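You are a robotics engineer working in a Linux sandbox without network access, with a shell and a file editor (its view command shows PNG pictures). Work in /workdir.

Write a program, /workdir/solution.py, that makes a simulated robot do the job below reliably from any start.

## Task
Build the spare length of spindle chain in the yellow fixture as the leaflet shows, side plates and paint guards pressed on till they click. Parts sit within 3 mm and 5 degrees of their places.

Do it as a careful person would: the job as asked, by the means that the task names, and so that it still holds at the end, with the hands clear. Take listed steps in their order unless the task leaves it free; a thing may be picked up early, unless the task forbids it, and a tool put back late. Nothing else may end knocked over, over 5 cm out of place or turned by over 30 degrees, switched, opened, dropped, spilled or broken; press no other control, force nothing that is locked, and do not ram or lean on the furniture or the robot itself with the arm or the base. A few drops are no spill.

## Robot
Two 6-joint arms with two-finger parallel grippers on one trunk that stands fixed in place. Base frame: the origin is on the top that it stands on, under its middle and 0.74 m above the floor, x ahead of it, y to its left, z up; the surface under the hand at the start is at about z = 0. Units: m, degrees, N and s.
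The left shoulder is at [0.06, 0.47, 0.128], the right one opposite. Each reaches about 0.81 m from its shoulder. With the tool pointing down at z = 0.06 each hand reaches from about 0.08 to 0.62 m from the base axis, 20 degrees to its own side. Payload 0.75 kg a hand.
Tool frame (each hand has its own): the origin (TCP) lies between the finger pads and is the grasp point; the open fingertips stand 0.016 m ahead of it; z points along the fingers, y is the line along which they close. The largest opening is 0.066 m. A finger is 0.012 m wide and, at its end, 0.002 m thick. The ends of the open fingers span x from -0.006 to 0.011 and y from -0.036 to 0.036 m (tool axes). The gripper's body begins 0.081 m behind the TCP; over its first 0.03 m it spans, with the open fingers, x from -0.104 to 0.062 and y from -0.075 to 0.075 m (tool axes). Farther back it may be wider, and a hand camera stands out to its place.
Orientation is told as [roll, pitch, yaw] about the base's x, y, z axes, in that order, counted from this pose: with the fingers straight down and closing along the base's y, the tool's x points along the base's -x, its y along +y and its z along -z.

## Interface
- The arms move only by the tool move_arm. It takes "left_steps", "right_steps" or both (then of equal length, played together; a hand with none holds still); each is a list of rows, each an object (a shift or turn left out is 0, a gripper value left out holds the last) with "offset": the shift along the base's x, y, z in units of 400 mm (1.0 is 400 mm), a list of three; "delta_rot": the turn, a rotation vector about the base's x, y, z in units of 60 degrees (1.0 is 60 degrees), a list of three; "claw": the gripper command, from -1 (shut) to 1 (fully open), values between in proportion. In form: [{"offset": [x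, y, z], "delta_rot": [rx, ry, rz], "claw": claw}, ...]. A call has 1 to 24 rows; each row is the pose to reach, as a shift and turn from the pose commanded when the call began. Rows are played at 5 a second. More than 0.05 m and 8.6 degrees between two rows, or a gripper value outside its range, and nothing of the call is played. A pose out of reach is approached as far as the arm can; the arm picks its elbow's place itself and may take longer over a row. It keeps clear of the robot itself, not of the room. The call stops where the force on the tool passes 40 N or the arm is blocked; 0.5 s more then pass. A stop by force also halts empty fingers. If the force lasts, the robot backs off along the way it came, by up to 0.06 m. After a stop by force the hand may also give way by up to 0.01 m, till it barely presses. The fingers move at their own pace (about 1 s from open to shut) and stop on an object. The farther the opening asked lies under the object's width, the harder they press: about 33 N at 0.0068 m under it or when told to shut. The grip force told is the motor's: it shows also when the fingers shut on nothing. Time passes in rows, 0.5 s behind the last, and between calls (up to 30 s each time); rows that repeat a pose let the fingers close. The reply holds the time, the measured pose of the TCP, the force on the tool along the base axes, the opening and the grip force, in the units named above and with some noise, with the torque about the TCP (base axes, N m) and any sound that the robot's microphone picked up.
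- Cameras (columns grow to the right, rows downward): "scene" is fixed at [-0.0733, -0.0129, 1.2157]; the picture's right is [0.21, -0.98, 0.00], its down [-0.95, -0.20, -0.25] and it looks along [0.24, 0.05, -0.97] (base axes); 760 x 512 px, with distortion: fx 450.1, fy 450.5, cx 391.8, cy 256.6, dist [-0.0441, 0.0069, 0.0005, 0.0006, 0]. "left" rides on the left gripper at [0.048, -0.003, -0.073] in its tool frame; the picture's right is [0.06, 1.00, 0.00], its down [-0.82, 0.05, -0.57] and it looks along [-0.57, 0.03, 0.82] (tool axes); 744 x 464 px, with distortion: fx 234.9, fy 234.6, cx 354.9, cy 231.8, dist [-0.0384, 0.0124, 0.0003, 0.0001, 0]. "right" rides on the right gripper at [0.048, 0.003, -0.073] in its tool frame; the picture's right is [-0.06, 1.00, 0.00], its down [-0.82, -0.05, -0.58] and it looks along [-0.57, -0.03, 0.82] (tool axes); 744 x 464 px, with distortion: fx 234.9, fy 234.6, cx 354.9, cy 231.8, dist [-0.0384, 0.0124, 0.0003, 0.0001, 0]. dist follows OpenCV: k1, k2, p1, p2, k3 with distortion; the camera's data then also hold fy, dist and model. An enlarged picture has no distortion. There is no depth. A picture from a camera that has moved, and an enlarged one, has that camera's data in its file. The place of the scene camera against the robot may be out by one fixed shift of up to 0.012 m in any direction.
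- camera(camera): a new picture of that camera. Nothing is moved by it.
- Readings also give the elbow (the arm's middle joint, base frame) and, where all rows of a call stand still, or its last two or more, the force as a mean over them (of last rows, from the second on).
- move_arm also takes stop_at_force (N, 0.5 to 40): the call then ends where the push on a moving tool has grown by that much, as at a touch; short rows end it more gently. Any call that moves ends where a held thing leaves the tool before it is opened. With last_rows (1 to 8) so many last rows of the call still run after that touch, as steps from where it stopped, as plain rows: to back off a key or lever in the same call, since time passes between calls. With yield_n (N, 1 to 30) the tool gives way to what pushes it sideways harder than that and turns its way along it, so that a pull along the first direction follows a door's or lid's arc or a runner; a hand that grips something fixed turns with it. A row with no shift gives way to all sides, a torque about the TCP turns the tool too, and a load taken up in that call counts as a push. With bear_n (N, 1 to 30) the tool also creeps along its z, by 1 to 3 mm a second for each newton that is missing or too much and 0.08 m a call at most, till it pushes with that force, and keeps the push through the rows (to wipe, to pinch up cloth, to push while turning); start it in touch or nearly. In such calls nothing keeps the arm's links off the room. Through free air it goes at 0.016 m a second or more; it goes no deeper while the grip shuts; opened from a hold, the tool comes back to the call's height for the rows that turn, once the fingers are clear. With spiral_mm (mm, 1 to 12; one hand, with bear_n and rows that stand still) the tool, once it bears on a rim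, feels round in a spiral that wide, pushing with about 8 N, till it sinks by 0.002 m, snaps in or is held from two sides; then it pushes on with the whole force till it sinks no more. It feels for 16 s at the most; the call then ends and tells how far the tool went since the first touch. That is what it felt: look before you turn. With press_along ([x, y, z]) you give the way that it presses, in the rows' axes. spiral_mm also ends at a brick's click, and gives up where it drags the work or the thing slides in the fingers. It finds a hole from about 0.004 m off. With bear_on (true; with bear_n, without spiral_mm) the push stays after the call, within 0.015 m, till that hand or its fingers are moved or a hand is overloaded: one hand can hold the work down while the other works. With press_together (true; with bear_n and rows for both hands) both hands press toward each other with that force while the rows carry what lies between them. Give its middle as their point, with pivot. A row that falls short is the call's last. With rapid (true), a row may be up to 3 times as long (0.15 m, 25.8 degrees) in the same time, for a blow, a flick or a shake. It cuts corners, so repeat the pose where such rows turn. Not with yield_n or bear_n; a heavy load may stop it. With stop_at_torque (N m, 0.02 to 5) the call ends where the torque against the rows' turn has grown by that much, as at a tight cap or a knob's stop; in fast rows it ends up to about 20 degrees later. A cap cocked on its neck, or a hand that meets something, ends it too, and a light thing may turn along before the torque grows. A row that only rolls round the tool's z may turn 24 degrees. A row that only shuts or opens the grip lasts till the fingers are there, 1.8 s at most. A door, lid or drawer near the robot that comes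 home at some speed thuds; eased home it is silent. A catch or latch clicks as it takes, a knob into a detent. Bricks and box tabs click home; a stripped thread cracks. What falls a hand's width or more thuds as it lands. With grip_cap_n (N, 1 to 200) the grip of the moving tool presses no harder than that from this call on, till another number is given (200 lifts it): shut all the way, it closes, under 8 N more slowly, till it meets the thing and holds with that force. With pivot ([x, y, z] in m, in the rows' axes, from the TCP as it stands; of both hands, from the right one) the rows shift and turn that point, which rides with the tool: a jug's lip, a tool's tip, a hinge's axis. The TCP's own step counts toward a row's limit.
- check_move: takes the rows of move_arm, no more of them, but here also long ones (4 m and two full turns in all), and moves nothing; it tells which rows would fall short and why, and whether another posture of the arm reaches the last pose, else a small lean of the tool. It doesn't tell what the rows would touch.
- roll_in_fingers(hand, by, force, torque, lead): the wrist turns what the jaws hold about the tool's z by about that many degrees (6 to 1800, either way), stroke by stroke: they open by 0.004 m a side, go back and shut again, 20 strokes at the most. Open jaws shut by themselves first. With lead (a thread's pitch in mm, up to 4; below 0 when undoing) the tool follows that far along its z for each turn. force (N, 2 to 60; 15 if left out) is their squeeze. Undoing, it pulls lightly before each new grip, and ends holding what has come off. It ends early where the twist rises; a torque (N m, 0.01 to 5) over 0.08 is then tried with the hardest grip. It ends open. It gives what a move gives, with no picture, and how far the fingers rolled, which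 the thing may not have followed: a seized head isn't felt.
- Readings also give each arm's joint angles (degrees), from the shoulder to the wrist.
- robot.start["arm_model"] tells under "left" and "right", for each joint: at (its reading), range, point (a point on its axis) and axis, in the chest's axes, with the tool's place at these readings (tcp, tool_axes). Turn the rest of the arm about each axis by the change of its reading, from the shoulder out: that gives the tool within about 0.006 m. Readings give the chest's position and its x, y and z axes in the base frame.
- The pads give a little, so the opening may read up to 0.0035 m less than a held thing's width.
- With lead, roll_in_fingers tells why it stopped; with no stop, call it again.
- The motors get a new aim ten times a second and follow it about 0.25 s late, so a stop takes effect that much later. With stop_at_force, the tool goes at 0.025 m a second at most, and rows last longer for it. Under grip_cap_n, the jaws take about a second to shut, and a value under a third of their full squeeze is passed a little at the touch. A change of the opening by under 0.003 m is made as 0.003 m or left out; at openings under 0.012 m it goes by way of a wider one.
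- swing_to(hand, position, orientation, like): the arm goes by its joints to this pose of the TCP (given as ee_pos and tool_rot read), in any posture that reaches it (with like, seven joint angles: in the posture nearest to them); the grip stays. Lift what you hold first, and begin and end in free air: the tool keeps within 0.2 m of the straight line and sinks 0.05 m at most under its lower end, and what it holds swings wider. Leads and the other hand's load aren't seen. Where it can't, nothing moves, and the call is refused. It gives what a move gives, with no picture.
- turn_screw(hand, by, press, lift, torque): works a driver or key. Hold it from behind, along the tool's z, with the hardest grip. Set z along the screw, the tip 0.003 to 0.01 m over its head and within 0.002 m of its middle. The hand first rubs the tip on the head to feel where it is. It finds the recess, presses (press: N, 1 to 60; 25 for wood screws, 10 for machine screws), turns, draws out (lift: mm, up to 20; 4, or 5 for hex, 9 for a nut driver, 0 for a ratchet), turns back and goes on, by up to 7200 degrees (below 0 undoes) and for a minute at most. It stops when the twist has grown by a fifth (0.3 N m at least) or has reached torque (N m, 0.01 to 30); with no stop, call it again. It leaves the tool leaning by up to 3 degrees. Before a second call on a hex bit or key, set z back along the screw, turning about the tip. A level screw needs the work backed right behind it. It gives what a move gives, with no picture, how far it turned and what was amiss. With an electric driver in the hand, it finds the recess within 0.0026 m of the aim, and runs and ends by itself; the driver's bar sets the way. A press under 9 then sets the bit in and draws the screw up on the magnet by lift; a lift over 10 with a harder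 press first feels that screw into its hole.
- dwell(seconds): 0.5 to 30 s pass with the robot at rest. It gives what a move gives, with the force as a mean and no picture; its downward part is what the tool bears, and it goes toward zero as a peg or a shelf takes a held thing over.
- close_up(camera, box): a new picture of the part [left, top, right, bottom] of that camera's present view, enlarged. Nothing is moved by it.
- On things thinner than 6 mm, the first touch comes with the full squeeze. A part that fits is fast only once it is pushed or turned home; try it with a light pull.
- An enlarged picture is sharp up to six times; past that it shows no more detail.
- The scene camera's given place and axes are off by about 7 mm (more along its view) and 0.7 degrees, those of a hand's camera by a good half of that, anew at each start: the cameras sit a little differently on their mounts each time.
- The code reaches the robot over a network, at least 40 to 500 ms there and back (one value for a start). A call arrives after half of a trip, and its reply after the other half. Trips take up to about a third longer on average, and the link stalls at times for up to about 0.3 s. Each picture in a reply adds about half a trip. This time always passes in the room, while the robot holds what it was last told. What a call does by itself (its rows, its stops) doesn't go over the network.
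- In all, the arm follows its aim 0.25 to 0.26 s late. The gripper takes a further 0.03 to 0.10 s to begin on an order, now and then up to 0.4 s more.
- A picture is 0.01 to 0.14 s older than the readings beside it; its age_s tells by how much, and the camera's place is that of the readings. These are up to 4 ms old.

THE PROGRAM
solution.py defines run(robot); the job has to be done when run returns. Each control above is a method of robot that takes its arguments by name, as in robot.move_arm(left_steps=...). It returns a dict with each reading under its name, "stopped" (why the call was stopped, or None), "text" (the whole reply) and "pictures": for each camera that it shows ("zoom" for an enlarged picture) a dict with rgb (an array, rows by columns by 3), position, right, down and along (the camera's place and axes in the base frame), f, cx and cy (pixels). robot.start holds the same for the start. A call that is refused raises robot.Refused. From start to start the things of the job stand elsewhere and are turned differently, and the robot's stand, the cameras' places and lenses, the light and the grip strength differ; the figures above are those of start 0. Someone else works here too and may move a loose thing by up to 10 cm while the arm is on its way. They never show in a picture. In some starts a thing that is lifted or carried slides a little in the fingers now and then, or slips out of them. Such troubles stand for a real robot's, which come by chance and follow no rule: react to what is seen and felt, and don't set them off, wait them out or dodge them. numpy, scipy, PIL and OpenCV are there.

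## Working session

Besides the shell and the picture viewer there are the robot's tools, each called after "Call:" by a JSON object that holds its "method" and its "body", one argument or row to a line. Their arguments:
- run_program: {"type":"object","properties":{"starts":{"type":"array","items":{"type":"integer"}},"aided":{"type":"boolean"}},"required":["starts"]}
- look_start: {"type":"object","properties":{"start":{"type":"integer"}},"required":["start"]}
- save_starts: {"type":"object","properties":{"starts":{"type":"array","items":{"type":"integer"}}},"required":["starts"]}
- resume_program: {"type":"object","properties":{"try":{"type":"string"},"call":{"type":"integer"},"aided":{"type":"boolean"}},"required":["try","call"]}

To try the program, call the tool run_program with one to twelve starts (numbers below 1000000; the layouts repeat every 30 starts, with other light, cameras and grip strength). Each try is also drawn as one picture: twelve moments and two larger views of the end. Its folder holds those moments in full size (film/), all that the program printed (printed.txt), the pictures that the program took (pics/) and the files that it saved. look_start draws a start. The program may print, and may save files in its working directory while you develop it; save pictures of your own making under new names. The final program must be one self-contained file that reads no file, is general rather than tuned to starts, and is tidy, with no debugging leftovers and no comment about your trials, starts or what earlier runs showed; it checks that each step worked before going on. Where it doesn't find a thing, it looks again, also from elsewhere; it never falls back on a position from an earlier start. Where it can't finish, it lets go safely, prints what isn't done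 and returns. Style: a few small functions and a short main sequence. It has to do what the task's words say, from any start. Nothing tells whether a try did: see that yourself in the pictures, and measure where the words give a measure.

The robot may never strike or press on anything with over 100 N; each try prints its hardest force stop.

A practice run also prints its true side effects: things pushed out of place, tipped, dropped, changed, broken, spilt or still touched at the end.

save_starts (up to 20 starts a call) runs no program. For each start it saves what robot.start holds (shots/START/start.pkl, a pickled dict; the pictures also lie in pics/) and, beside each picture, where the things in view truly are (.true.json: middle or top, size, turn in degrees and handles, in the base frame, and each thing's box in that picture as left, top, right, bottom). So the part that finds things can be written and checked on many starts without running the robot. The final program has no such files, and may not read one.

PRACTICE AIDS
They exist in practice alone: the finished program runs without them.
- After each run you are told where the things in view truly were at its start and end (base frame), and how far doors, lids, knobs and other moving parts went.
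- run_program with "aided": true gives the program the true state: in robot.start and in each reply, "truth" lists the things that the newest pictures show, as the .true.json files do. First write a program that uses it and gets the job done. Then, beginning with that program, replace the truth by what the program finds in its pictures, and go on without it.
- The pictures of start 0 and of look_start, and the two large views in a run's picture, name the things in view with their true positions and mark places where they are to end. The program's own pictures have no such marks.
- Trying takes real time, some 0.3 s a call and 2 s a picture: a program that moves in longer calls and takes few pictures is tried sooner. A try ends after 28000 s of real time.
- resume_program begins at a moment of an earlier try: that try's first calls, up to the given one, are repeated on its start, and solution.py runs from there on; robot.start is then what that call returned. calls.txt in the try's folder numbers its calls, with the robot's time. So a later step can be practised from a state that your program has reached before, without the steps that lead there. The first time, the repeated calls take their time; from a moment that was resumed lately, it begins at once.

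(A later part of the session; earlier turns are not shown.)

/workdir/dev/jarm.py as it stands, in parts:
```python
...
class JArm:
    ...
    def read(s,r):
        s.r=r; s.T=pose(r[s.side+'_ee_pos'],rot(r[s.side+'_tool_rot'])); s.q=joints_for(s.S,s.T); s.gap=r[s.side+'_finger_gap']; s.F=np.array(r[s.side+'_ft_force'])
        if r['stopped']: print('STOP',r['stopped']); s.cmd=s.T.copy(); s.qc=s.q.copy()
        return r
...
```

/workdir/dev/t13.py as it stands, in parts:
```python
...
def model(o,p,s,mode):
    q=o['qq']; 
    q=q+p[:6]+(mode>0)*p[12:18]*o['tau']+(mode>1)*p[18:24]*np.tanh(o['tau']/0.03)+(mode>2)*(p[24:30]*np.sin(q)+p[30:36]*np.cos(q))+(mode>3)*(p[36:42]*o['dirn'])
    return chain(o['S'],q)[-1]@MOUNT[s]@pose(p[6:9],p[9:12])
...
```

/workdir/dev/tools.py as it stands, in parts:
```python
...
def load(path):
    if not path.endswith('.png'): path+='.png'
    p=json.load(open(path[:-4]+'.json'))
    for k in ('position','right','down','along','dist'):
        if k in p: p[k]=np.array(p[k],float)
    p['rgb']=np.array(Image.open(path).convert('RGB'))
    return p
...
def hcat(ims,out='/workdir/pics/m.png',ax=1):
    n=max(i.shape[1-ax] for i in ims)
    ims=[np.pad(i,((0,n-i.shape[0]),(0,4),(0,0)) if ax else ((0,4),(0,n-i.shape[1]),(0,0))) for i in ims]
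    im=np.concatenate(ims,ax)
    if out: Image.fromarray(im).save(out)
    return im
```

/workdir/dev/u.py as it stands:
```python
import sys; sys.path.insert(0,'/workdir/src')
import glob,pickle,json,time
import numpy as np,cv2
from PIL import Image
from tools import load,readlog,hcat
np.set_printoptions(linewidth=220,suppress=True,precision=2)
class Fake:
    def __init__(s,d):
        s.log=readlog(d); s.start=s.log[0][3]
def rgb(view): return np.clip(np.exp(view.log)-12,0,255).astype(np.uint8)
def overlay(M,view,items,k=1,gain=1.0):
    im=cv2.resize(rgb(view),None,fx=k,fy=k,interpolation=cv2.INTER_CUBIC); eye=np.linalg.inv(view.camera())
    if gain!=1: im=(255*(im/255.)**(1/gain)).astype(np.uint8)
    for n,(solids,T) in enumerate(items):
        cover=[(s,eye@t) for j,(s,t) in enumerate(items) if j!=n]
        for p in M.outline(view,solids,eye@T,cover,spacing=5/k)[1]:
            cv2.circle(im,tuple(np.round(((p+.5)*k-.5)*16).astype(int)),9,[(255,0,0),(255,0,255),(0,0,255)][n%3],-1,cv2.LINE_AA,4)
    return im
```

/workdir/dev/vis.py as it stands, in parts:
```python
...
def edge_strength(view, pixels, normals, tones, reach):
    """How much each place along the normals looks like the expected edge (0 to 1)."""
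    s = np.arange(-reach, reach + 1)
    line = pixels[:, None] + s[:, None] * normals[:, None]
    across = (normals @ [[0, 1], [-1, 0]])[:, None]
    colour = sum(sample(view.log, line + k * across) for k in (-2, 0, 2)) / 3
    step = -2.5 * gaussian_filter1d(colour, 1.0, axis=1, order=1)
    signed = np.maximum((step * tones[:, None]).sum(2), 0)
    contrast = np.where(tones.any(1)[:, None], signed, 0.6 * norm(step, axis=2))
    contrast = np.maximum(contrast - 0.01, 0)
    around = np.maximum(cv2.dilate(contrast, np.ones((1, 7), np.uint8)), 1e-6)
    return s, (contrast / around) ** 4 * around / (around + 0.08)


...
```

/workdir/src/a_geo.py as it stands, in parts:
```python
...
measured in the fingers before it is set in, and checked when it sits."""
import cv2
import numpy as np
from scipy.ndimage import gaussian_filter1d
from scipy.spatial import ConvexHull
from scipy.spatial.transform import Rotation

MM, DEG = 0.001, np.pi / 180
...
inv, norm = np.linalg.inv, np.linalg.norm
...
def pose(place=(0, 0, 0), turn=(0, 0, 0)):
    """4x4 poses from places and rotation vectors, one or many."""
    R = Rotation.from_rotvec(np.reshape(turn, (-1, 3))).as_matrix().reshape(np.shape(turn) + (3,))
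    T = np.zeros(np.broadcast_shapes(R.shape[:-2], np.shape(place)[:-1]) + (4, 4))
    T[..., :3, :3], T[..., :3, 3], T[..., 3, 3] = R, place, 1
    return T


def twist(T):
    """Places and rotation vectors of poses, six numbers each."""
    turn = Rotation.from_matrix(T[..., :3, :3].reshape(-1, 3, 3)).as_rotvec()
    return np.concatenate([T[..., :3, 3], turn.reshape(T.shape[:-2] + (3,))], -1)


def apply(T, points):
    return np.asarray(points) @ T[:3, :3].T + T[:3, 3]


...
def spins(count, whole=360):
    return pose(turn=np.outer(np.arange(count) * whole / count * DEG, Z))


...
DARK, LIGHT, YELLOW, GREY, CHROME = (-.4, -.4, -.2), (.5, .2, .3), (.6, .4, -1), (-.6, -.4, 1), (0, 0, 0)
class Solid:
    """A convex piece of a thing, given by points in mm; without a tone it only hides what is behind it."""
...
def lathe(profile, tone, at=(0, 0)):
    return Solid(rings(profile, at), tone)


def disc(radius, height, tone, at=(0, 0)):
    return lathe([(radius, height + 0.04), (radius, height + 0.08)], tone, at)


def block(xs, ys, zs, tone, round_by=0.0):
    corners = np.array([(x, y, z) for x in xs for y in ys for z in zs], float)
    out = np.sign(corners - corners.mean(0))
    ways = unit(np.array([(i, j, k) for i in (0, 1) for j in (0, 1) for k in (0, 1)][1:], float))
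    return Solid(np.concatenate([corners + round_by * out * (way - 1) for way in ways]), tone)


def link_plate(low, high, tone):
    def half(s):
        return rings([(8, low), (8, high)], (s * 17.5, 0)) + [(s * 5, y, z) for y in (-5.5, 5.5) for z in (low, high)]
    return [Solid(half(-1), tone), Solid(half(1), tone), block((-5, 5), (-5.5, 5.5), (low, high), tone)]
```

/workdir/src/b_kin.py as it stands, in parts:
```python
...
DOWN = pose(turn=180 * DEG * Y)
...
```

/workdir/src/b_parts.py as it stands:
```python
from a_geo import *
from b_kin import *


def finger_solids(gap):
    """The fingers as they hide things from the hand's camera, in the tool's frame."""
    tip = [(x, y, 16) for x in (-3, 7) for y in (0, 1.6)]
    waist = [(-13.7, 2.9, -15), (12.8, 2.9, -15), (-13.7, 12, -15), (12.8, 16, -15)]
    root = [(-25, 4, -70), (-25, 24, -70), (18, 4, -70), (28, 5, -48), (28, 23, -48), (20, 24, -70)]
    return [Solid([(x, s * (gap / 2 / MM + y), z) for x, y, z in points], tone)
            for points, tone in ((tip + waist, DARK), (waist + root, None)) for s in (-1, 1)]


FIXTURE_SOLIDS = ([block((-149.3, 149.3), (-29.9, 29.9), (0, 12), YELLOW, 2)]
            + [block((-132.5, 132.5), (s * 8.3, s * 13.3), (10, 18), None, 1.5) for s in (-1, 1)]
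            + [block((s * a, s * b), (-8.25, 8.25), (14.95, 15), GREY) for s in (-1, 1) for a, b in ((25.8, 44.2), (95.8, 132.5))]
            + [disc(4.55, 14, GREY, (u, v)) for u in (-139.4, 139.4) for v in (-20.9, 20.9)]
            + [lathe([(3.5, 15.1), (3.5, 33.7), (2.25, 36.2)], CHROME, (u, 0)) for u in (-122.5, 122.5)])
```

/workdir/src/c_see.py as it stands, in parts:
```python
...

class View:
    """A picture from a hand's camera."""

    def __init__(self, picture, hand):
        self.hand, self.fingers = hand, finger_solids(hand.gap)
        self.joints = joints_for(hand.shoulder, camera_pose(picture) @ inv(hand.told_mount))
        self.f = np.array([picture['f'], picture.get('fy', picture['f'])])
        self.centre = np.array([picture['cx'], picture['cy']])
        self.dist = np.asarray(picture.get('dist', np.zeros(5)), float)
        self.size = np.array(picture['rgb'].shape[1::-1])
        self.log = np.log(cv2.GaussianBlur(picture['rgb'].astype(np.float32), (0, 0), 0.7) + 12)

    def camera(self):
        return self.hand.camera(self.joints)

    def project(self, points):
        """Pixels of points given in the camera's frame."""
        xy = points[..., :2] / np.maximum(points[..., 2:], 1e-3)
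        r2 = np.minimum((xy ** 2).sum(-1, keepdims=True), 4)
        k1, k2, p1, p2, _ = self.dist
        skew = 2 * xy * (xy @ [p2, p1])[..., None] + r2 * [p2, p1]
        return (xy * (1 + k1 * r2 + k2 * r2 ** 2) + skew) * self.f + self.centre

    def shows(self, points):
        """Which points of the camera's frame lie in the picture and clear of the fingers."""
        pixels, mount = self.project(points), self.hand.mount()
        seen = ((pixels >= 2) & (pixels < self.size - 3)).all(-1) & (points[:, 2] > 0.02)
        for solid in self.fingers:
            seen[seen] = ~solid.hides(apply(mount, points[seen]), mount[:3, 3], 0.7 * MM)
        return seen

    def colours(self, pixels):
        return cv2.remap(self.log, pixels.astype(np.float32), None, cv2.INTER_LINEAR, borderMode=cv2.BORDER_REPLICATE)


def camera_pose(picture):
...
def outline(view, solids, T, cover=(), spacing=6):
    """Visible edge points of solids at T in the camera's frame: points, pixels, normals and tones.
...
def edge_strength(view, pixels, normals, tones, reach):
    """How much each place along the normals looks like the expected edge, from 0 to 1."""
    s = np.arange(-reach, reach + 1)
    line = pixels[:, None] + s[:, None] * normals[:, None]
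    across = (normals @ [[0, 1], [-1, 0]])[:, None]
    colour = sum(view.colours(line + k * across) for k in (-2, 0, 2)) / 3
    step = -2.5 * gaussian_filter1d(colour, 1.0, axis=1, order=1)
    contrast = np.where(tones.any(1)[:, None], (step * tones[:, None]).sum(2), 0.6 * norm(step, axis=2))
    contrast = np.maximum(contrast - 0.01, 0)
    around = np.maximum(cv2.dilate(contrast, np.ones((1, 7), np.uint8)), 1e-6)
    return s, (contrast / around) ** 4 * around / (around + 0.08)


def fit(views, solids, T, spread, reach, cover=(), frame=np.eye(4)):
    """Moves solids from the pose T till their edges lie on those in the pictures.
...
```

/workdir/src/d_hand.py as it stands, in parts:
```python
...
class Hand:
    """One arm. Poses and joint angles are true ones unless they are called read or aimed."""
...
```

View /workdir/pics/m.png

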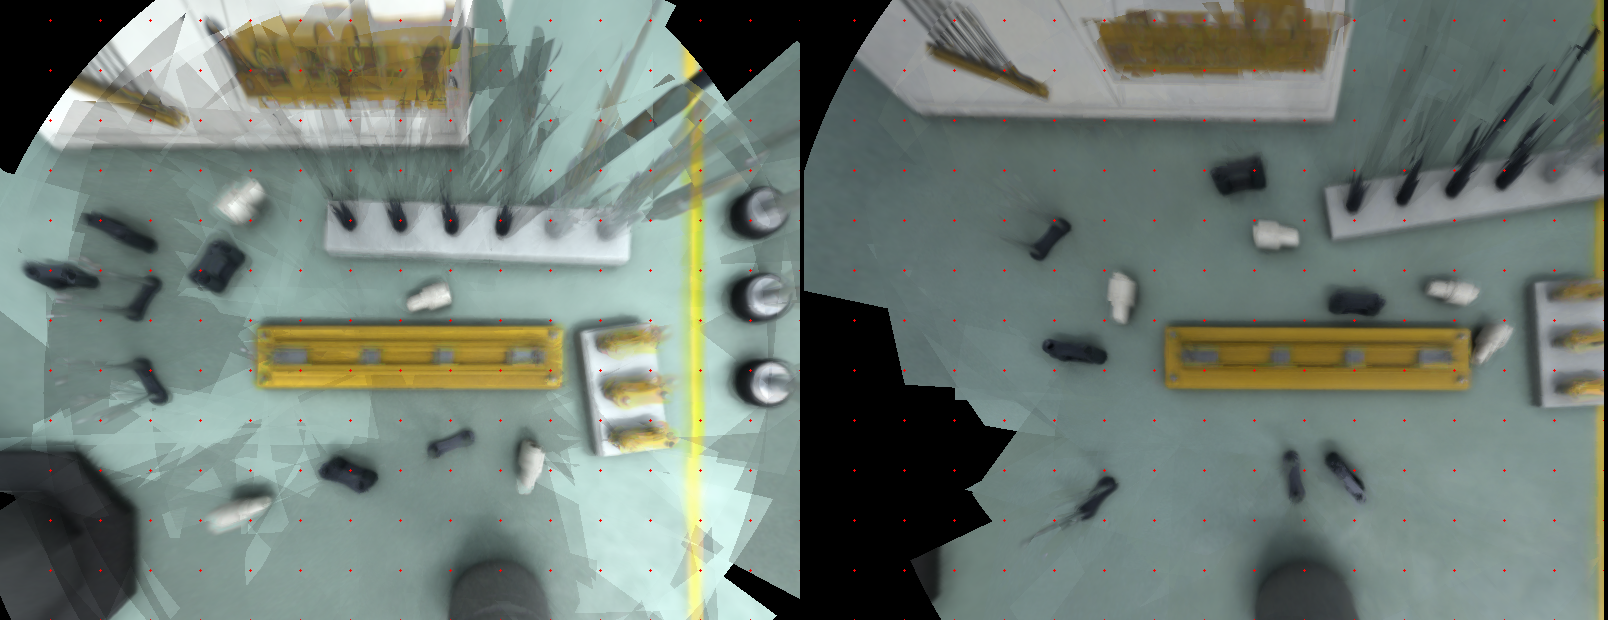

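```bash
cd /workdir/dev && rm -f ../pics/m.png && cat > ba2.py <<'EOF'
from u import *
from scipy.spatial import cKDTree
import c_see as M
from c_see import *
def bundle(model,p0,sig,groups,reaches=(8,6,5,4,3,3),spread=np.r_[.02,.02,.001,.004,.004,.05]):
    p=np.array(p0,float); p0=p.copy(); sig=np.array(sig,float)
    for reach in reaches:
        n=len(p); N=n+6*len(groups); A=np.zeros((N,N)); b=np.zeros(N); A[:n,:n]=np.diag(1/sig**2); b[:n]=(p0-p)/sig**2
        Mo=model(p); Ms=[model(p+0.1*e) for e in np.eye(n)]; rs=[]
        for g,(views,Tw,*cover) in enumerate(groups):
            k=slice(n+6*g,n+6*g+6); A[k,k]+=np.diag(1/spread**2)
            for v in views:
                eye=inv(v.camera()); T=eye@Tw; cv=[(s,eye@t) for s,t in cover]
                P,px,nr,tn=outline(v,Mo,T,cv)
                if len(P)<8: continue
                rc=reach*(3 if v.f[0]>400 else 1)
                s,st=edge_strength(v,px,nr,tn,rc); w=st*np.exp(-.5*(s/(rc*.6))**2); i=w.argmax(1)
                w=w*(abs(s-s[i][:,None])<=1.5); m=w.sum(1); off=w@s/(m+1e-9); wt=m/(m+.3)/(1+(off/(rc*.35))**2)
                J=np.zeros((len(P),N))
                def dist(Mx):
                    _,q,qn,_=outline(v,Mx,T,cv,spacing=2); j=cKDTree(np.c_[q,qn*8]).query(np.c_[px,nr*8])[1]; return ((q[j]-px)*qn[j]).sum(1)
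                d0=dist(Mo)
                for j in range(n): J[:,j]=np.clip((dist(Ms[j])-d0)/0.1,-v.f[0]/60,v.f[0]/60)
                J[:,k]=np.array([((v.project(apply(T@pose(d[:3],d[3:]),P))-px)*nr).sum(1) for d in np.eye(6)*1e-6]).T*1e6
                A+=J.T@(J*wt[:,None]); b+=J.T@(wt*off); rs.append((np.average(off**2,weights=wt+1e-9))**.5)
        x=np.linalg.solve(A,b); p=p+x[:n]
        for g in range(len(groups)): groups[g][1]=groups[g][1]@pose(x[n+6*g:n+6*g+3],x[n+6*g+3:n+6*g+6])
    return p,np.sqrt(np.diag(inv(A)))[:n],np.median(rs)
EOF
cat > t19.py <<'EOF'
from ba2 import *
import d_hand
out=pickle.load(open('cal2.pkl','rb'))
V1=out['_start1'][2]; V8=out['_start8'][2]
slab=lambda p:[block((-p[0],p[0]),(-p[1],p[1]),(0,p[2]),LIGHT,1.5)]
G=[[V1,pose([.3835,.023,0],88*DEG*Z)]]; print('rack',bundle(slab,[150,25,10],[5,5,.3],G),twist(G[0][1])*1000); R=G[0][1]
G=[[V1,pose([.227,-.122,0],8*DEG*Z)]]; print('tray',bundle(slab,[62,34,10],[5,5,.3],G),twist(G[0][1])*1000); T=G[0][1]
def leaf(p): 
    return [Solid([(x+d,y,z) for y in (-p[0],p[0]) for x,z in ((0,p[3]),(p[1],p[2])) for d in (0,2)],LIGHT)]
ims=[]
G=[[V1,pose([.473,.24,0],-.3*DEG*Z)],[V8,pose([.5,.175,0],-1*DEG*Z)]]
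p=bundle(leaf,[207,120,270,1],[8,50,30,2],G,reaches=(30,25,20,15,10,8,6,4,3)); print('leaf',p,[twist(g[1])*1000 for g in G])
for k in (3,13): ims.append(overlay(M,V1[k],[(leaf(p[0]),G[0][1]),(slab([150,25,10]),R),(slab([62,34,10]),T)]))
hcat(ims)
EOF
python3 t19.py
```

```text
rack (array([148.87,  24.57,  10.2 ]), array([0.11, 0.06, 0.17]), np.float64(0.4363062069343785)) [ 387.51   24.02    0.31   -3.17    5.83 1528.33]
tray (array([60.82, 33.45,  8.42]), array([0.09, 0.13, 0.22]), np.float64(0.5317874337608792)) [ 231.86 -119.05    6.03   49.96   19.3   130.55]
leaf (array([209.61, 151.17, 260.93,   2.03]), array([0.2 , 0.89, 0.81, 0.67]), np.float64(0.636279764255698)) [array([475.39, 242.32,   2.2 ,   4.24,  -4.84,  -2.43]), array([504.5 , 179.59,   1.12,   0.58,   7.23, -15.2 ])]
```

View /workdir/pics/m.png

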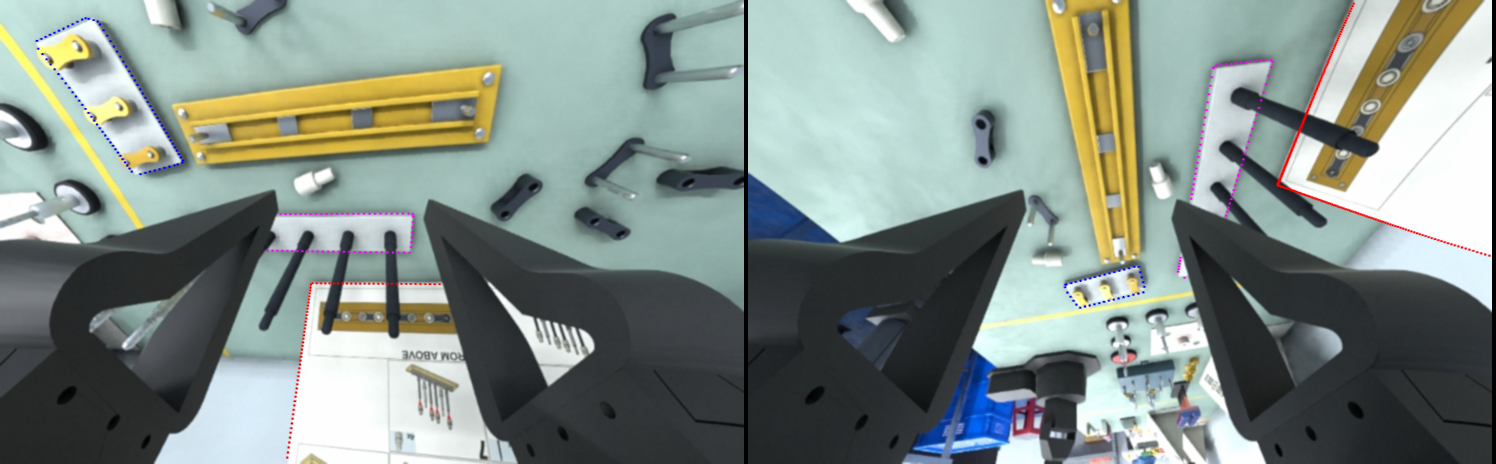

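```bash
cd /workdir/src && cat > b_parts.py <<'EOF'
from b_kin import *
# ---------------------------------------------------------------- the things of the job


def finger_solids(gap):
    """The fingers as the hand's camera sees them, in the tool's frame."""
    tip = [(x, y, 16) for x in (-3, 7) for y in (0, 1.6)]
    waist = [(-13.7, 2.9, -15), (12.8, 2.9, -15), (-13.7, 12, -15), (12.8, 16, -15)]
    root = [(-25, 4, -70), (-25, 24, -70), (18, 4, -70), (28, 5, -48), (28, 23, -48), (20, 24, -70)]
    return [Solid([(x, s * (gap / 2 / MM + y), z) for x, y, z in points], tone)
            for points, tone in ((tip + waist, DARK), (waist + root, None)) for s in (-1, 1)]


def grips(contact, closing, width, depth, tilts, cost=0.0):
    """Ways to hold a part: (tool pose on the part, width, cost).

    The fingers close on the contact point, which lies depth behind their tips, along the part's y turned
    by closing. tilts turn the tool about that line; positive ones bring the camera down."""
    return [(pose(np.multiply(contact, MM), closing * DEG * Z) @ pose(turn=-tilt * DEG * Y) @ DOWN @ pose((-2 * MM, 0, (depth - 16) * MM)),
             width * MM, cost + ((tilt - tilts[0]) / 30) ** 2) for tilt in tilts]


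class Kind:
    """A sort of thing.

    boxes stand for it in collision checks: middle, half sizes and rounding in mm. rests are the poses
    in which it can lie on the table, and turns the moves that leave it looking the same."""

    def __init__(self, name, tone, solids, boxes, rests=(np.eye(4),), turns=spins(2), holds=()):
        self.name, self.tone, self.solids, self.boxes = name, tone, solids, np.array(boxes) * MM
        self.rests, self.turns, self.holds = rests, turns, holds
        self.points = np.concatenate([solid.points for solid in solids])
        self.middle = (self.points.min(0) + self.points.max(0)) / 2


def lying(height, lean=0.0):
    """The rest of a part on its side, its foot's middle at the height and its top lower by the lean."""
    return pose(height * MM * Z, (90 + lean) * DEG * X)


def pin(u, top):
    return lathe([(3.5, 3.1), (3.5, top - 2.5), (2.25, top)], CHROME, (u, 0))


def flips(height):
    return np.concatenate([spins(2), spins(2) @ pose(height * MM * Z, np.pi * X)])


ENDS = (-17.5, 17.5)
PLATE_BOX = (0, 0, 1.5, 24, 6.5, 0, 1.5)
TILTS = (0, 10, -10, 20, -20, 30, -30, 40, -40, 50, -50, 60, -60)

PIN_LINK = Kind(
    'pin link', DARK, link_plate(0, 3, DARK) + [pin(u, 46) for u in ENDS],
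    [PLATE_BOX] + [(u, 0, 23, 0, 0, 19.5, 3.5) for u in ENDS], (np.eye(4), lying(8, 6)),
    holds=grips((0, 0, 30), 90, 42, 8, TILTS))
ROLLER_LINK = Kind(
    'roller link', DARK, link_plate(0, 3, DARK) + link_plate(15, 18, DARK)
    + [lathe([(7.9, 3), (7.9, 15)], DARK, (u, 0)) for u in ENDS] + [disc(4.7, 18, CHROME, (u, 0)) for u in ENDS],
    [(0, 0, 9, 22, 4.5, 5.5, 3.5)], (np.eye(4), lying(8)),
    holds=grips((0, 0, 16.5), 0, 11, 5, TILTS) + grips((0, 0, 12), 90, 51, 5, TILTS, 0.3))
SIDE_PLATE = Kind(
    'side plate', YELLOW, link_plate(0, 3, YELLOW) + [disc(3.8, 3, GREY, (u, 0)) for u in ENDS], [PLATE_BOX],
    holds=grips((0, 0, 1.5), 0, 11, 5, TILTS))
BLACK_SPINDLE = Kind(
    'black spindle', DARK, [lathe([(r, a), (r, b)], DARK) for r, a, b in ((7, 0, 22), (5.5, 22, 117), (4, 117, 133))],
    [(0, 0, 11, 0, 0, 5, 7), (0, 0, 66, 0, 0, 62, 5.5)], (lying(7, 0.9),), spins(24),
    holds=grips((0, 0, 105), 0, 11, 8, (20, 10, 0, 30, 40, 50, 60)))
SILVER_SPINDLE = Kind(
    'silver spindle', CHROME,
    [lathe([(r, a), (r, b)], CHROME) for r, a, b in ((7, 0, 22), (5.5, 22, 33), (9.5, 33, 53), (5.5, 53, 125), (3.5, 125, 157))],
    [(0, 0, 11, 0, 0, 5, 7), (0, 0, 43, 0, 0, 3, 9.7), (0, 0, 78, 0, 0, 75, 5.5)], (lying(12.3, 3.1),), spins(24),
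    holds=grips((0, 0, 112), 0, 11, 8, (20, 10, 0, 30, 40, 50, 60)))
GUARD = Kind(
    'paint guard', LIGHT, [lathe([(10, 0), (10, 22), (7, 25)], LIGHT), lathe([(7, 25), (6, 41), (5, 42)], LIGHT)],
    [(0, 0, 11, 0, 0, 3, 10.3), (0, 0, 32, 0, 0, 4, 7)], (lying(10), np.eye(4)), spins(24),
    holds=grips((0, 0, 13), 0, 20, 6, (50, 40, 30, 20, 60, 70, 80, 90)) + grips((0, 0, 13), 0, 20, 6, (-50, -40, -60, -70, -80), 1))

FIXTURE = Kind(
    'fixture', YELLOW, [block((-149.3, 149.3), (-29.9, 29.9), (0, 12), YELLOW, 2)]
    + [block((-132.5, 132.5), (s * 8.3, s * 13.3), (10, 18), None, 1.5) for s in (-1, 1)]
    + [block((s * a, s * b), (-8.25, 8.25), (14.95, 15), GREY) for s in (-1, 1) for a, b in ((25.8, 44.2), (95.8, 132.5))]
    + [disc(4.55, 14, GREY, (u, v)) for u in (-139.4, 139.4) for v in (-20.9, 20.9)] + [pin(u, 36.2) for u in (-122.5, 122.5)],
    [(0, 0, 6, 148, 28.5, 4.5, 1.5), (0, 0, 15, 131, 12, 1.5, 1.5)] + [(u, 0, 25, 0, 0, 8, 3.5) for u in (-122.5, 122.5)])
RACK_PEGS, TRAY_ROWS = np.arange(-125, 126, 50), (-46, 0, 46)
RACK = Kind('rack', LIGHT, [block((-149, 149), (-24.6, 24.6), (0, 10), LIGHT, 1.5)],
            [(0, 0, 5, 148, 24, 4, 1)] + [(u, 0, 20, 0, 0, 10, 3.5) for u in RACK_PEGS])
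TRAY = Kind('tray', LIGHT, [block((-34, 34), (-62, 62), (0, 10), LIGHT, 1.5)]
            + [lathe([(6, 10), (6, 20)], None, (u, v)) for u in ENDS for v in TRAY_ROWS],
            [(0, 0, 5, 33, 61, 4, 1)] + [(u, v, 15, 0, 0, 4, 6) for u in ENDS for v in TRAY_ROWS])
LEAFLET = Kind('leaflet', LIGHT, [Solid([(x + d, y, z) for x, z in ((0, 3), (149, 260)) for y in (-210, 210) for d in (0, 2)], LIGHT)],
               [(50 + 0.577 * z, 0, z / 2 + 8, 50, 212, z / 2 + 8, 1) for z in range(0, 250, 20)], turns=spins(1))
EOF
cat >> c_see.py <<'EOF'


def likeness(view):
    """Maps of how dark, white and yellow the picture is against the table's colour."""
    spots = apply(inv(view.camera()), table_grid(0.01).reshape(-1, 3))
    d = view.log - np.median(view.colours(view.project(spots[view.shows(spots)])[None])[0], axis=0)
    dark, yellow = expit((-d.mean(2) - 0.6) / 0.1), expit((d @ np.float32(YELLOW) - 0.5) / 0.1)
    white = expit((d[..., 0] - d[..., 1] - 0.12) / 0.03) * (1 - dark) * (1 - yellow)
    return np.dstack([dark * (1 - yellow), white, yellow])


def table_grid(step):
    """Points on the part of the table where things of the job may lie."""
    return np.stack(np.meshgrid(np.arange(-0.06, 0.66, step), np.arange(-0.38, 0.56, step), [0.0], indexing='ij'), -1)[:, :, 0]
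EOF
sed -i 's/^from scipy.spatial.transform import Rotation/&\nfrom scipy.special import expit/' a_geo.py
cd ../dev; rm -f ../pics/m.png; cat > t20.py <<'EOF'
from u import *
from d_hand import *
class R: pass
ims=[]
for n,s in ((0,'left'),(2,'left'),(4,'left'),(6,'left'),(7,'right'),(9,'left'),(11,'left'),(13,'right'),(14,'left'),(15,'left'),(17,'left'),(18,'left')):
    r=R(); r.start=pickle.load(open(f'../shots/{n}/start.pkl','rb')); h=Hand(r,s); v=View(r.start['pictures'][s],h)
    L=likeness(v); a=np.clip(L@[[0,0,200],[255,255,255],[255,200,0]]+(1-L.sum(2,keepdims=True))*[0,90,0],0,255).astype(np.uint8)
    ims.append(cv2.resize(np.vstack([rgb(v)[:260],a[:260]]),None,fx=.5,fy=.5,interpolation=cv2.INTER_AREA))
hcat([hcat(ims[k:k+4],None) for k in (0,4,8)],ax=0)
EOF
python3 t20.py
```

```text
(no output)
```

View /workdir/pics/m.png

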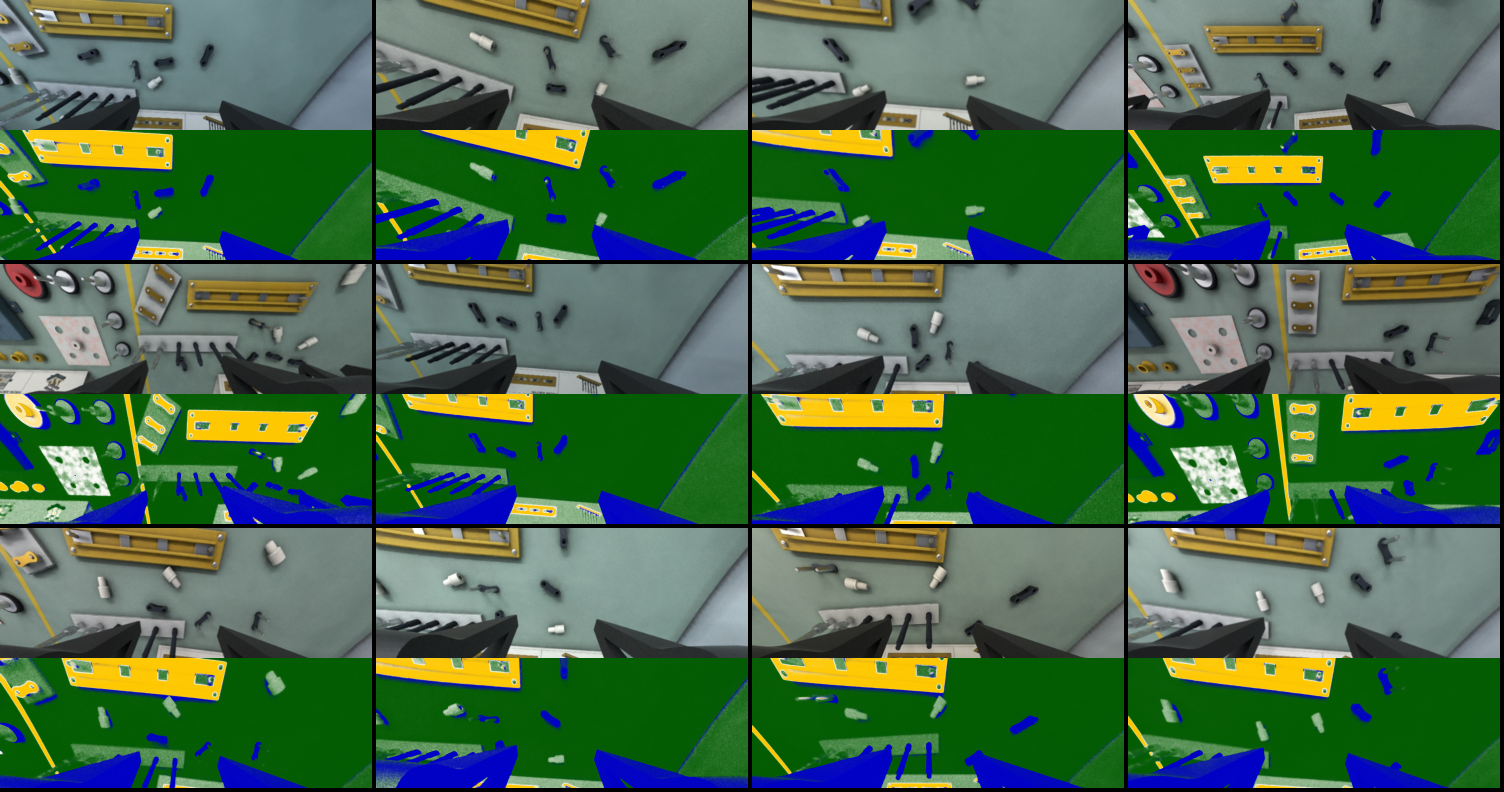

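```bash
cd /workdir/src && python3 - <<'EOF'
s=open('c_see.py').read()
s=s[:s.index('\n\ndef likeness(view)')]
s=s.replace('''    def colours(self, pixels):
        return cv2.remap(self.log, pixels.astype(np.float32), None, cv2.INTER_LINEAR, borderMode=cv2.BORDER_REPLICATE)

''','''    @cached_property
    def likeness(self):
        """Maps of how dark, white and yellow the picture is against the table's colour."""
        spots = apply(inv(self.camera()), TABLE[::5, ::5].reshape(-1, 3))
        d = self.log - np.median(sample(self.log, self.project(spots[self.shows(spots)])[None])[0], axis=0)
        yellow = expit((d @ np.float32(YELLOW) - 0.5) / 0.1)
        dark = expit((-d.mean(2) - 0.6) / 0.1) * (1 - yellow)
        white = expit((d[..., 0] - d[..., 1] + 0.1 * d.mean(2) - 0.06) / 0.015) * (1 - dark - yellow)
        return np.dstack([dark, white, yellow])


def sample(image, pixels):
    return cv2.remap(image, pixels.astype(np.float32), None, cv2.INTER_LINEAR, borderMode=cv2.BORDER_REPLICATE)

''')
s=s.replace('view.colours(line + k * across)','sample(view.log, line + k * across)')
s=s.replace('''seeing


class View''','''seeing

CELL = 2 * MM
TABLE = np.stack(np.meshgrid(np.arange(-0.06, 0.72, CELL), np.arange(-0.38, 0.6, CELL), [0.0], indexing='ij'), -1)[:, :, 0]


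class View''')
s+='''

def top_view(views, height):
    """The likeness maps of all views laid on a level plane; where none sees it, they are undecided."""
    layers = []
    for view in views:
        camera = view.camera()
        points = apply(inv(camera), TABLE + height * Z)
        seen = norm(points, axis=2) < 1.9 * camera[2, 3]
        seen[seen] = view.shows(points[seen])
        layers.append(np.where(seen[..., None], sample(view.likeness, view.project(points)), np.float32(2)))
    layers = np.sort(layers, axis=0)
    count = (layers < 2).sum(0, keepdims=True)
    middle = sum(np.take_along_axis(layers, k, 0)[0] for k in (np.maximum(count - 1, 0) // 2, count // 2)) / 2
    return np.where(count[0], middle, np.float32(0.3))


def template(kind, T):
    """The footprint of a thing at T as two filters: its inside, and a ring around it."""
    half = int(norm(apply(T, kind.points)[:, :2], axis=1).max() / CELL) + 6
    inside = np.zeros((2 * half + 1,) * 2, np.uint8)
    for solid in kind.solids:
        if solid.tone == kind.tone:
            corners = np.round((apply(T, solid.points)[:, 1::-1] / CELL + half) * 16).astype(np.int32)
            cv2.fillConvexPoly(inside, cv2.convexHull(corners), 1, shift=4)
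    away = cv2.distanceTransform(1 - inside, cv2.DIST_L2, 3)
    ring = (away > 1) & (away < 5)
    if kind is LEAFLET:
        ahead = (np.moveaxis(np.indices(inside.shape), 0, -1) - half) @ T[:2, 0] * CELL
        inside, ring = inside * (ahead < 0.02), ring & (ahead < 0.02)
    return [(mask / mask.sum()).astype(np.float32) for mask in (inside, ring)]


def matches(top, kind, rest, allowed, count):
    """The poses whose footprints match the top view best, within the allowed cells."""
    like = top[..., (DARK, LIGHT, YELLOW).index(kind.tone)] if kind.tone != CHROME else top[..., 1]
    rest = pose(-(apply(rest, kind.middle) * (1, 1, 0) * (kind is not LEAFLET))) @ rest
    size = norm(kind.points, axis=1).max()
    turns = spins(int(np.clip(size / 1.2 / MM, 24, 120))) @ rest
    around = 1 - (like + top.sum(2)) / 2
    scores = np.array([cv2.filter2D(like, -1, inside) + cv2.filter2D(around, -1, ring) - 1
                       for inside, ring in (template(kind, T) for T in turns)])
    best, found = scores.max(0) * allowed, []
    while len(found) < count and best.max() > 0.25:
        at = np.unravel_index(best.argmax(), best.shape)
        found.append(pose(TABLE[at]) @ turns[scores[:, at[0], at[1]].argmax()])
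        best[norm(TABLE - TABLE[at], axis=2) < 0.02] = 0
    return found


def agreement(views, kind, T, cover=()):
    """How well the pictures show the thing's colour inside its outline and not outside, up to 1."""
    steps = []
    for view in views:
        eye = inv(view.camera())
        _, pixels, normals, tones = outline(view, kind.solids, eye @ T, [(s, eye @ at) for s, at in cover], 3)
        own = (tones == kind.tone).all(1)
        if own.any():
            like = view.likeness[..., (DARK, LIGHT, YELLOW).index(kind.tone)] if kind.tone != CHROME else view.likeness[..., 1]
            inner, outer = sample(like, pixels[own] + np.array([-2, 2])[:, None, None] * normals[own])
            steps.append(inner - outer)
    return np.concatenate(steps).mean() if steps else 0.0


def level_frame(kind, T):
    """The frame on a thing at T that has its middle and the base's axes."""
    return inv(T) @ pose(apply(T, kind.middle))
'''
open('c_see.py','w').write(s)
s=open('a_geo.py').read()
s=s.replace('import cv2\n','from functools import cached_property\n\nimport cv2\n')
open('a_geo.py','w').write(s)
EOF
cd ../dev; rm -f ../pics/m.png; cat > t21.py <<'EOF'
from u import *
import d_hand as M
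from d_hand import *
out=pickle.load(open('cal2.pkl','rb'))
ims=[]
for st,(F,hands,views) in out.items():
    views=sorted(views,key=lambda v:-v.camera()[2,3])[:9]
    t=time.time(); top=top_view(views,.006); print(st,time.time()-t)
    im=np.clip(top@[[0,0,200],[255,255,255],[255,200,0]]+(1-top.sum(2,keepdims=True))*[0,90,0],0,255).astype(np.uint8)
    for kind,n in ((FIXTURE,1),(RACK,2),(TRAY,2),(LEAFLET,2),(PIN_LINK,10),(GUARD,7)):
        t=time.time(); Ts=matches(top,kind,kind.rests[0],1,n); print(kind.name,round(time.time()-t,2))
        for T in Ts:
            row=[]
            for k in ([kind] if kind is not PIN_LINK else [PIN_LINK,ROLLER_LINK]):
                near=[v for v in views if v.shows(apply(inv(v.camera())@T,k.points)).mean()>.3 and norm(v.camera()[:3,3]-T[:3,3])<1.9*v.camera()[2,3]]
                Tf,sc,_=fit(near,k.solids,T,[.01,.01,.001,.01,.01,.3],(.009,.005,.002),frame=level_frame(k,T))
                row.append('%s n%d %.2f %.2f'%((apply(Tf,k.middle)*1000).round(0),len(near),sc,agreement(near,k,Tf)))
            print('   ',*row)
        print('    t',round(time.time()-t,2))
    ims.append(im[::-1,::-1])
hcat(ims)
EOF
python3 t21.py | head -90
```

```text
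_start1 0.843813419342041
fixture 1.88
    [263.  91.  18.] n9 0.77 0.91
    t 2.08
rack 1.82
    [388.  24.   6.] n8 0.58 0.66
    [387.  -4.   5.] n8 0.52 0.58
    t 1.99
tray 0.93
    [ 346. -387.   10.] n1 0.44 0.44
    [ 390. -386.   10.] n1 0.34 0.39
    t 0.98
leaflet 2.48
    [684. 104. 132.] n0 0.00 0.00
    [664. 104. 132.] n0 0.00 0.00
    t 2.5
pin link 0.73
    [323. 361.  23.] n6 0.55 0.95 [316. 348.   8.] n6 0.25 0.19
    [385. 369.  23.] n5 0.34 0.70 [385. 372.   9.] n5 0.53 0.66
    [240. 356.  22.] n4 0.59 0.93 [239. 342.   8.] n4 0.27 0.27
    [148. 148.  23.] n5 0.40 0.52 [148. 149.   9.] n5 0.52 0.44
    [396. 388.  23.] n3 0.27 0.49 [388. 376.   9.] n3 0.51 0.50
    [350. 277.  23.] n7 0.37 0.66 [351. 277.   9.] n7 0.50 0.61
    [ 235. -251.   23.] n3 0.33 0.48 [ 236. -252.    9.] n3 0.24 0.18
    [ 318. -247.   23.] n3 0.33 0.53 [ 319. -245.    9.] n3 0.29 0.18
    [341. 433.  23.] n3 0.34 0.58 [340. 432.   9.] n3 0.50 0.55
    [ 400. -246.   23.] n2 0.42 0.60 [ 400. -246.    9.] n2 0.36 0.22
    t 2.08
paint guard 0.62
    [319.  72.  10.] n9 0.74 0.92
    [416. 252.  10.] n6 0.67 0.93
    [110. 255.  10.] n3 0.35 0.49
    [157. -27.  10.] n3 0.59 0.74
    [ 377. -116.   10.] n4 0.31 0.42
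    [374. 147.  10.] n9 0.36 0.46
    [ 231. -283.   10.] n2 0.30 0.30
    t 0.98
start12 0.8909411430358887
fixture 1.98
    [257.  -7.  18.] n9 0.76 0.92
    t 2.21
rack 1.95
    [ 426. -111.    4.] n8 0.55 0.67
    [426. -97.   4.] n8 0.45 0.55
    t 2.15
tray 0.97
    [ 164. -229.   10.] n3 0.49 0.62
    [ 437. -197.   10.] n6 0.31 0.32
    t 1.11
leaflet 2.66
    [566. 184. 130.] n2 0.68 0.87
    [565. 206. 132.] n2 0.31 0.36
    t 2.72
pin link 0.73
    [357.  -5.  23.] n9 0.44 0.64 [357.  -5.   8.] n9 0.56 0.67
    [ 595. -234.   23.] n1 0.45 0.46 [ 595. -235.    9.] n1 0.51 0.76
    [184. 116.  23.] n7 0.61 0.83 [184. 115.   8.] n7 0.33 0.29
    [296. 180.  23.] n5 0.43 0.68 [296. 181.   9.] n5 0.51 0.57
    [299. 316.  23.] n2 0.32 0.31 [300. 322.   9.] n2 0.54 0.65
    [135. 166.  22.] n6 0.59 0.77 [136. 166.   8.] n6 0.31 0.23
    [618. -56.  23.] n1 0.38 0.76 [616. -56.   9.] n1 0.52 0.75
    [ 566. -218.   23.] n2 0.46 0.56 [ 566. -219.    9.] n2 0.43 0.55
    [588. -51.  23.] n1 0.52 0.36 [586. -52.   9.] n1 0.49 0.78
    [303. 339.  23.] n1 0.25 0.33 [301. 329.   9.] n1 0.46 0.44
    t 1.94
paint guard 0.64
    [211. -64.  10.] n7 0.70 0.92
    [112.  -7.  10.] n3 0.69 0.77
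    [ 551. -138.   10.] n3 0.36 0.33
    [ 315. -294.   10.] n1 0.57 0.68
    [ 424. -250.   10.] n3 0.30 0.29
    [422.  29.  10.] n9 0.45 0.52
    [506. -18.  10.] n6 0.31 0.31
    t 0.98
_start8 0.9595487117767334
fixture 1.99
    [262. -12.  19.] n9 0.78 0.91
    t 2.21
rack 2.03
    [ 430. -171.    5.] n8 0.54 0.66
    [ 426. -142.    4.] n8 0.45 0.49
    t 2.21
tray 0.96
    [ 277. -269.   11.] n6 0.45 0.60
    [426. -84.  11.] n8 0.37 0.44
    t 1.13
leaflet 2.66
    [579. 164. 132.] n3 0.47 0.46
    [580. 179. 132.] n2 0.77 0.83
    t 2.73
```

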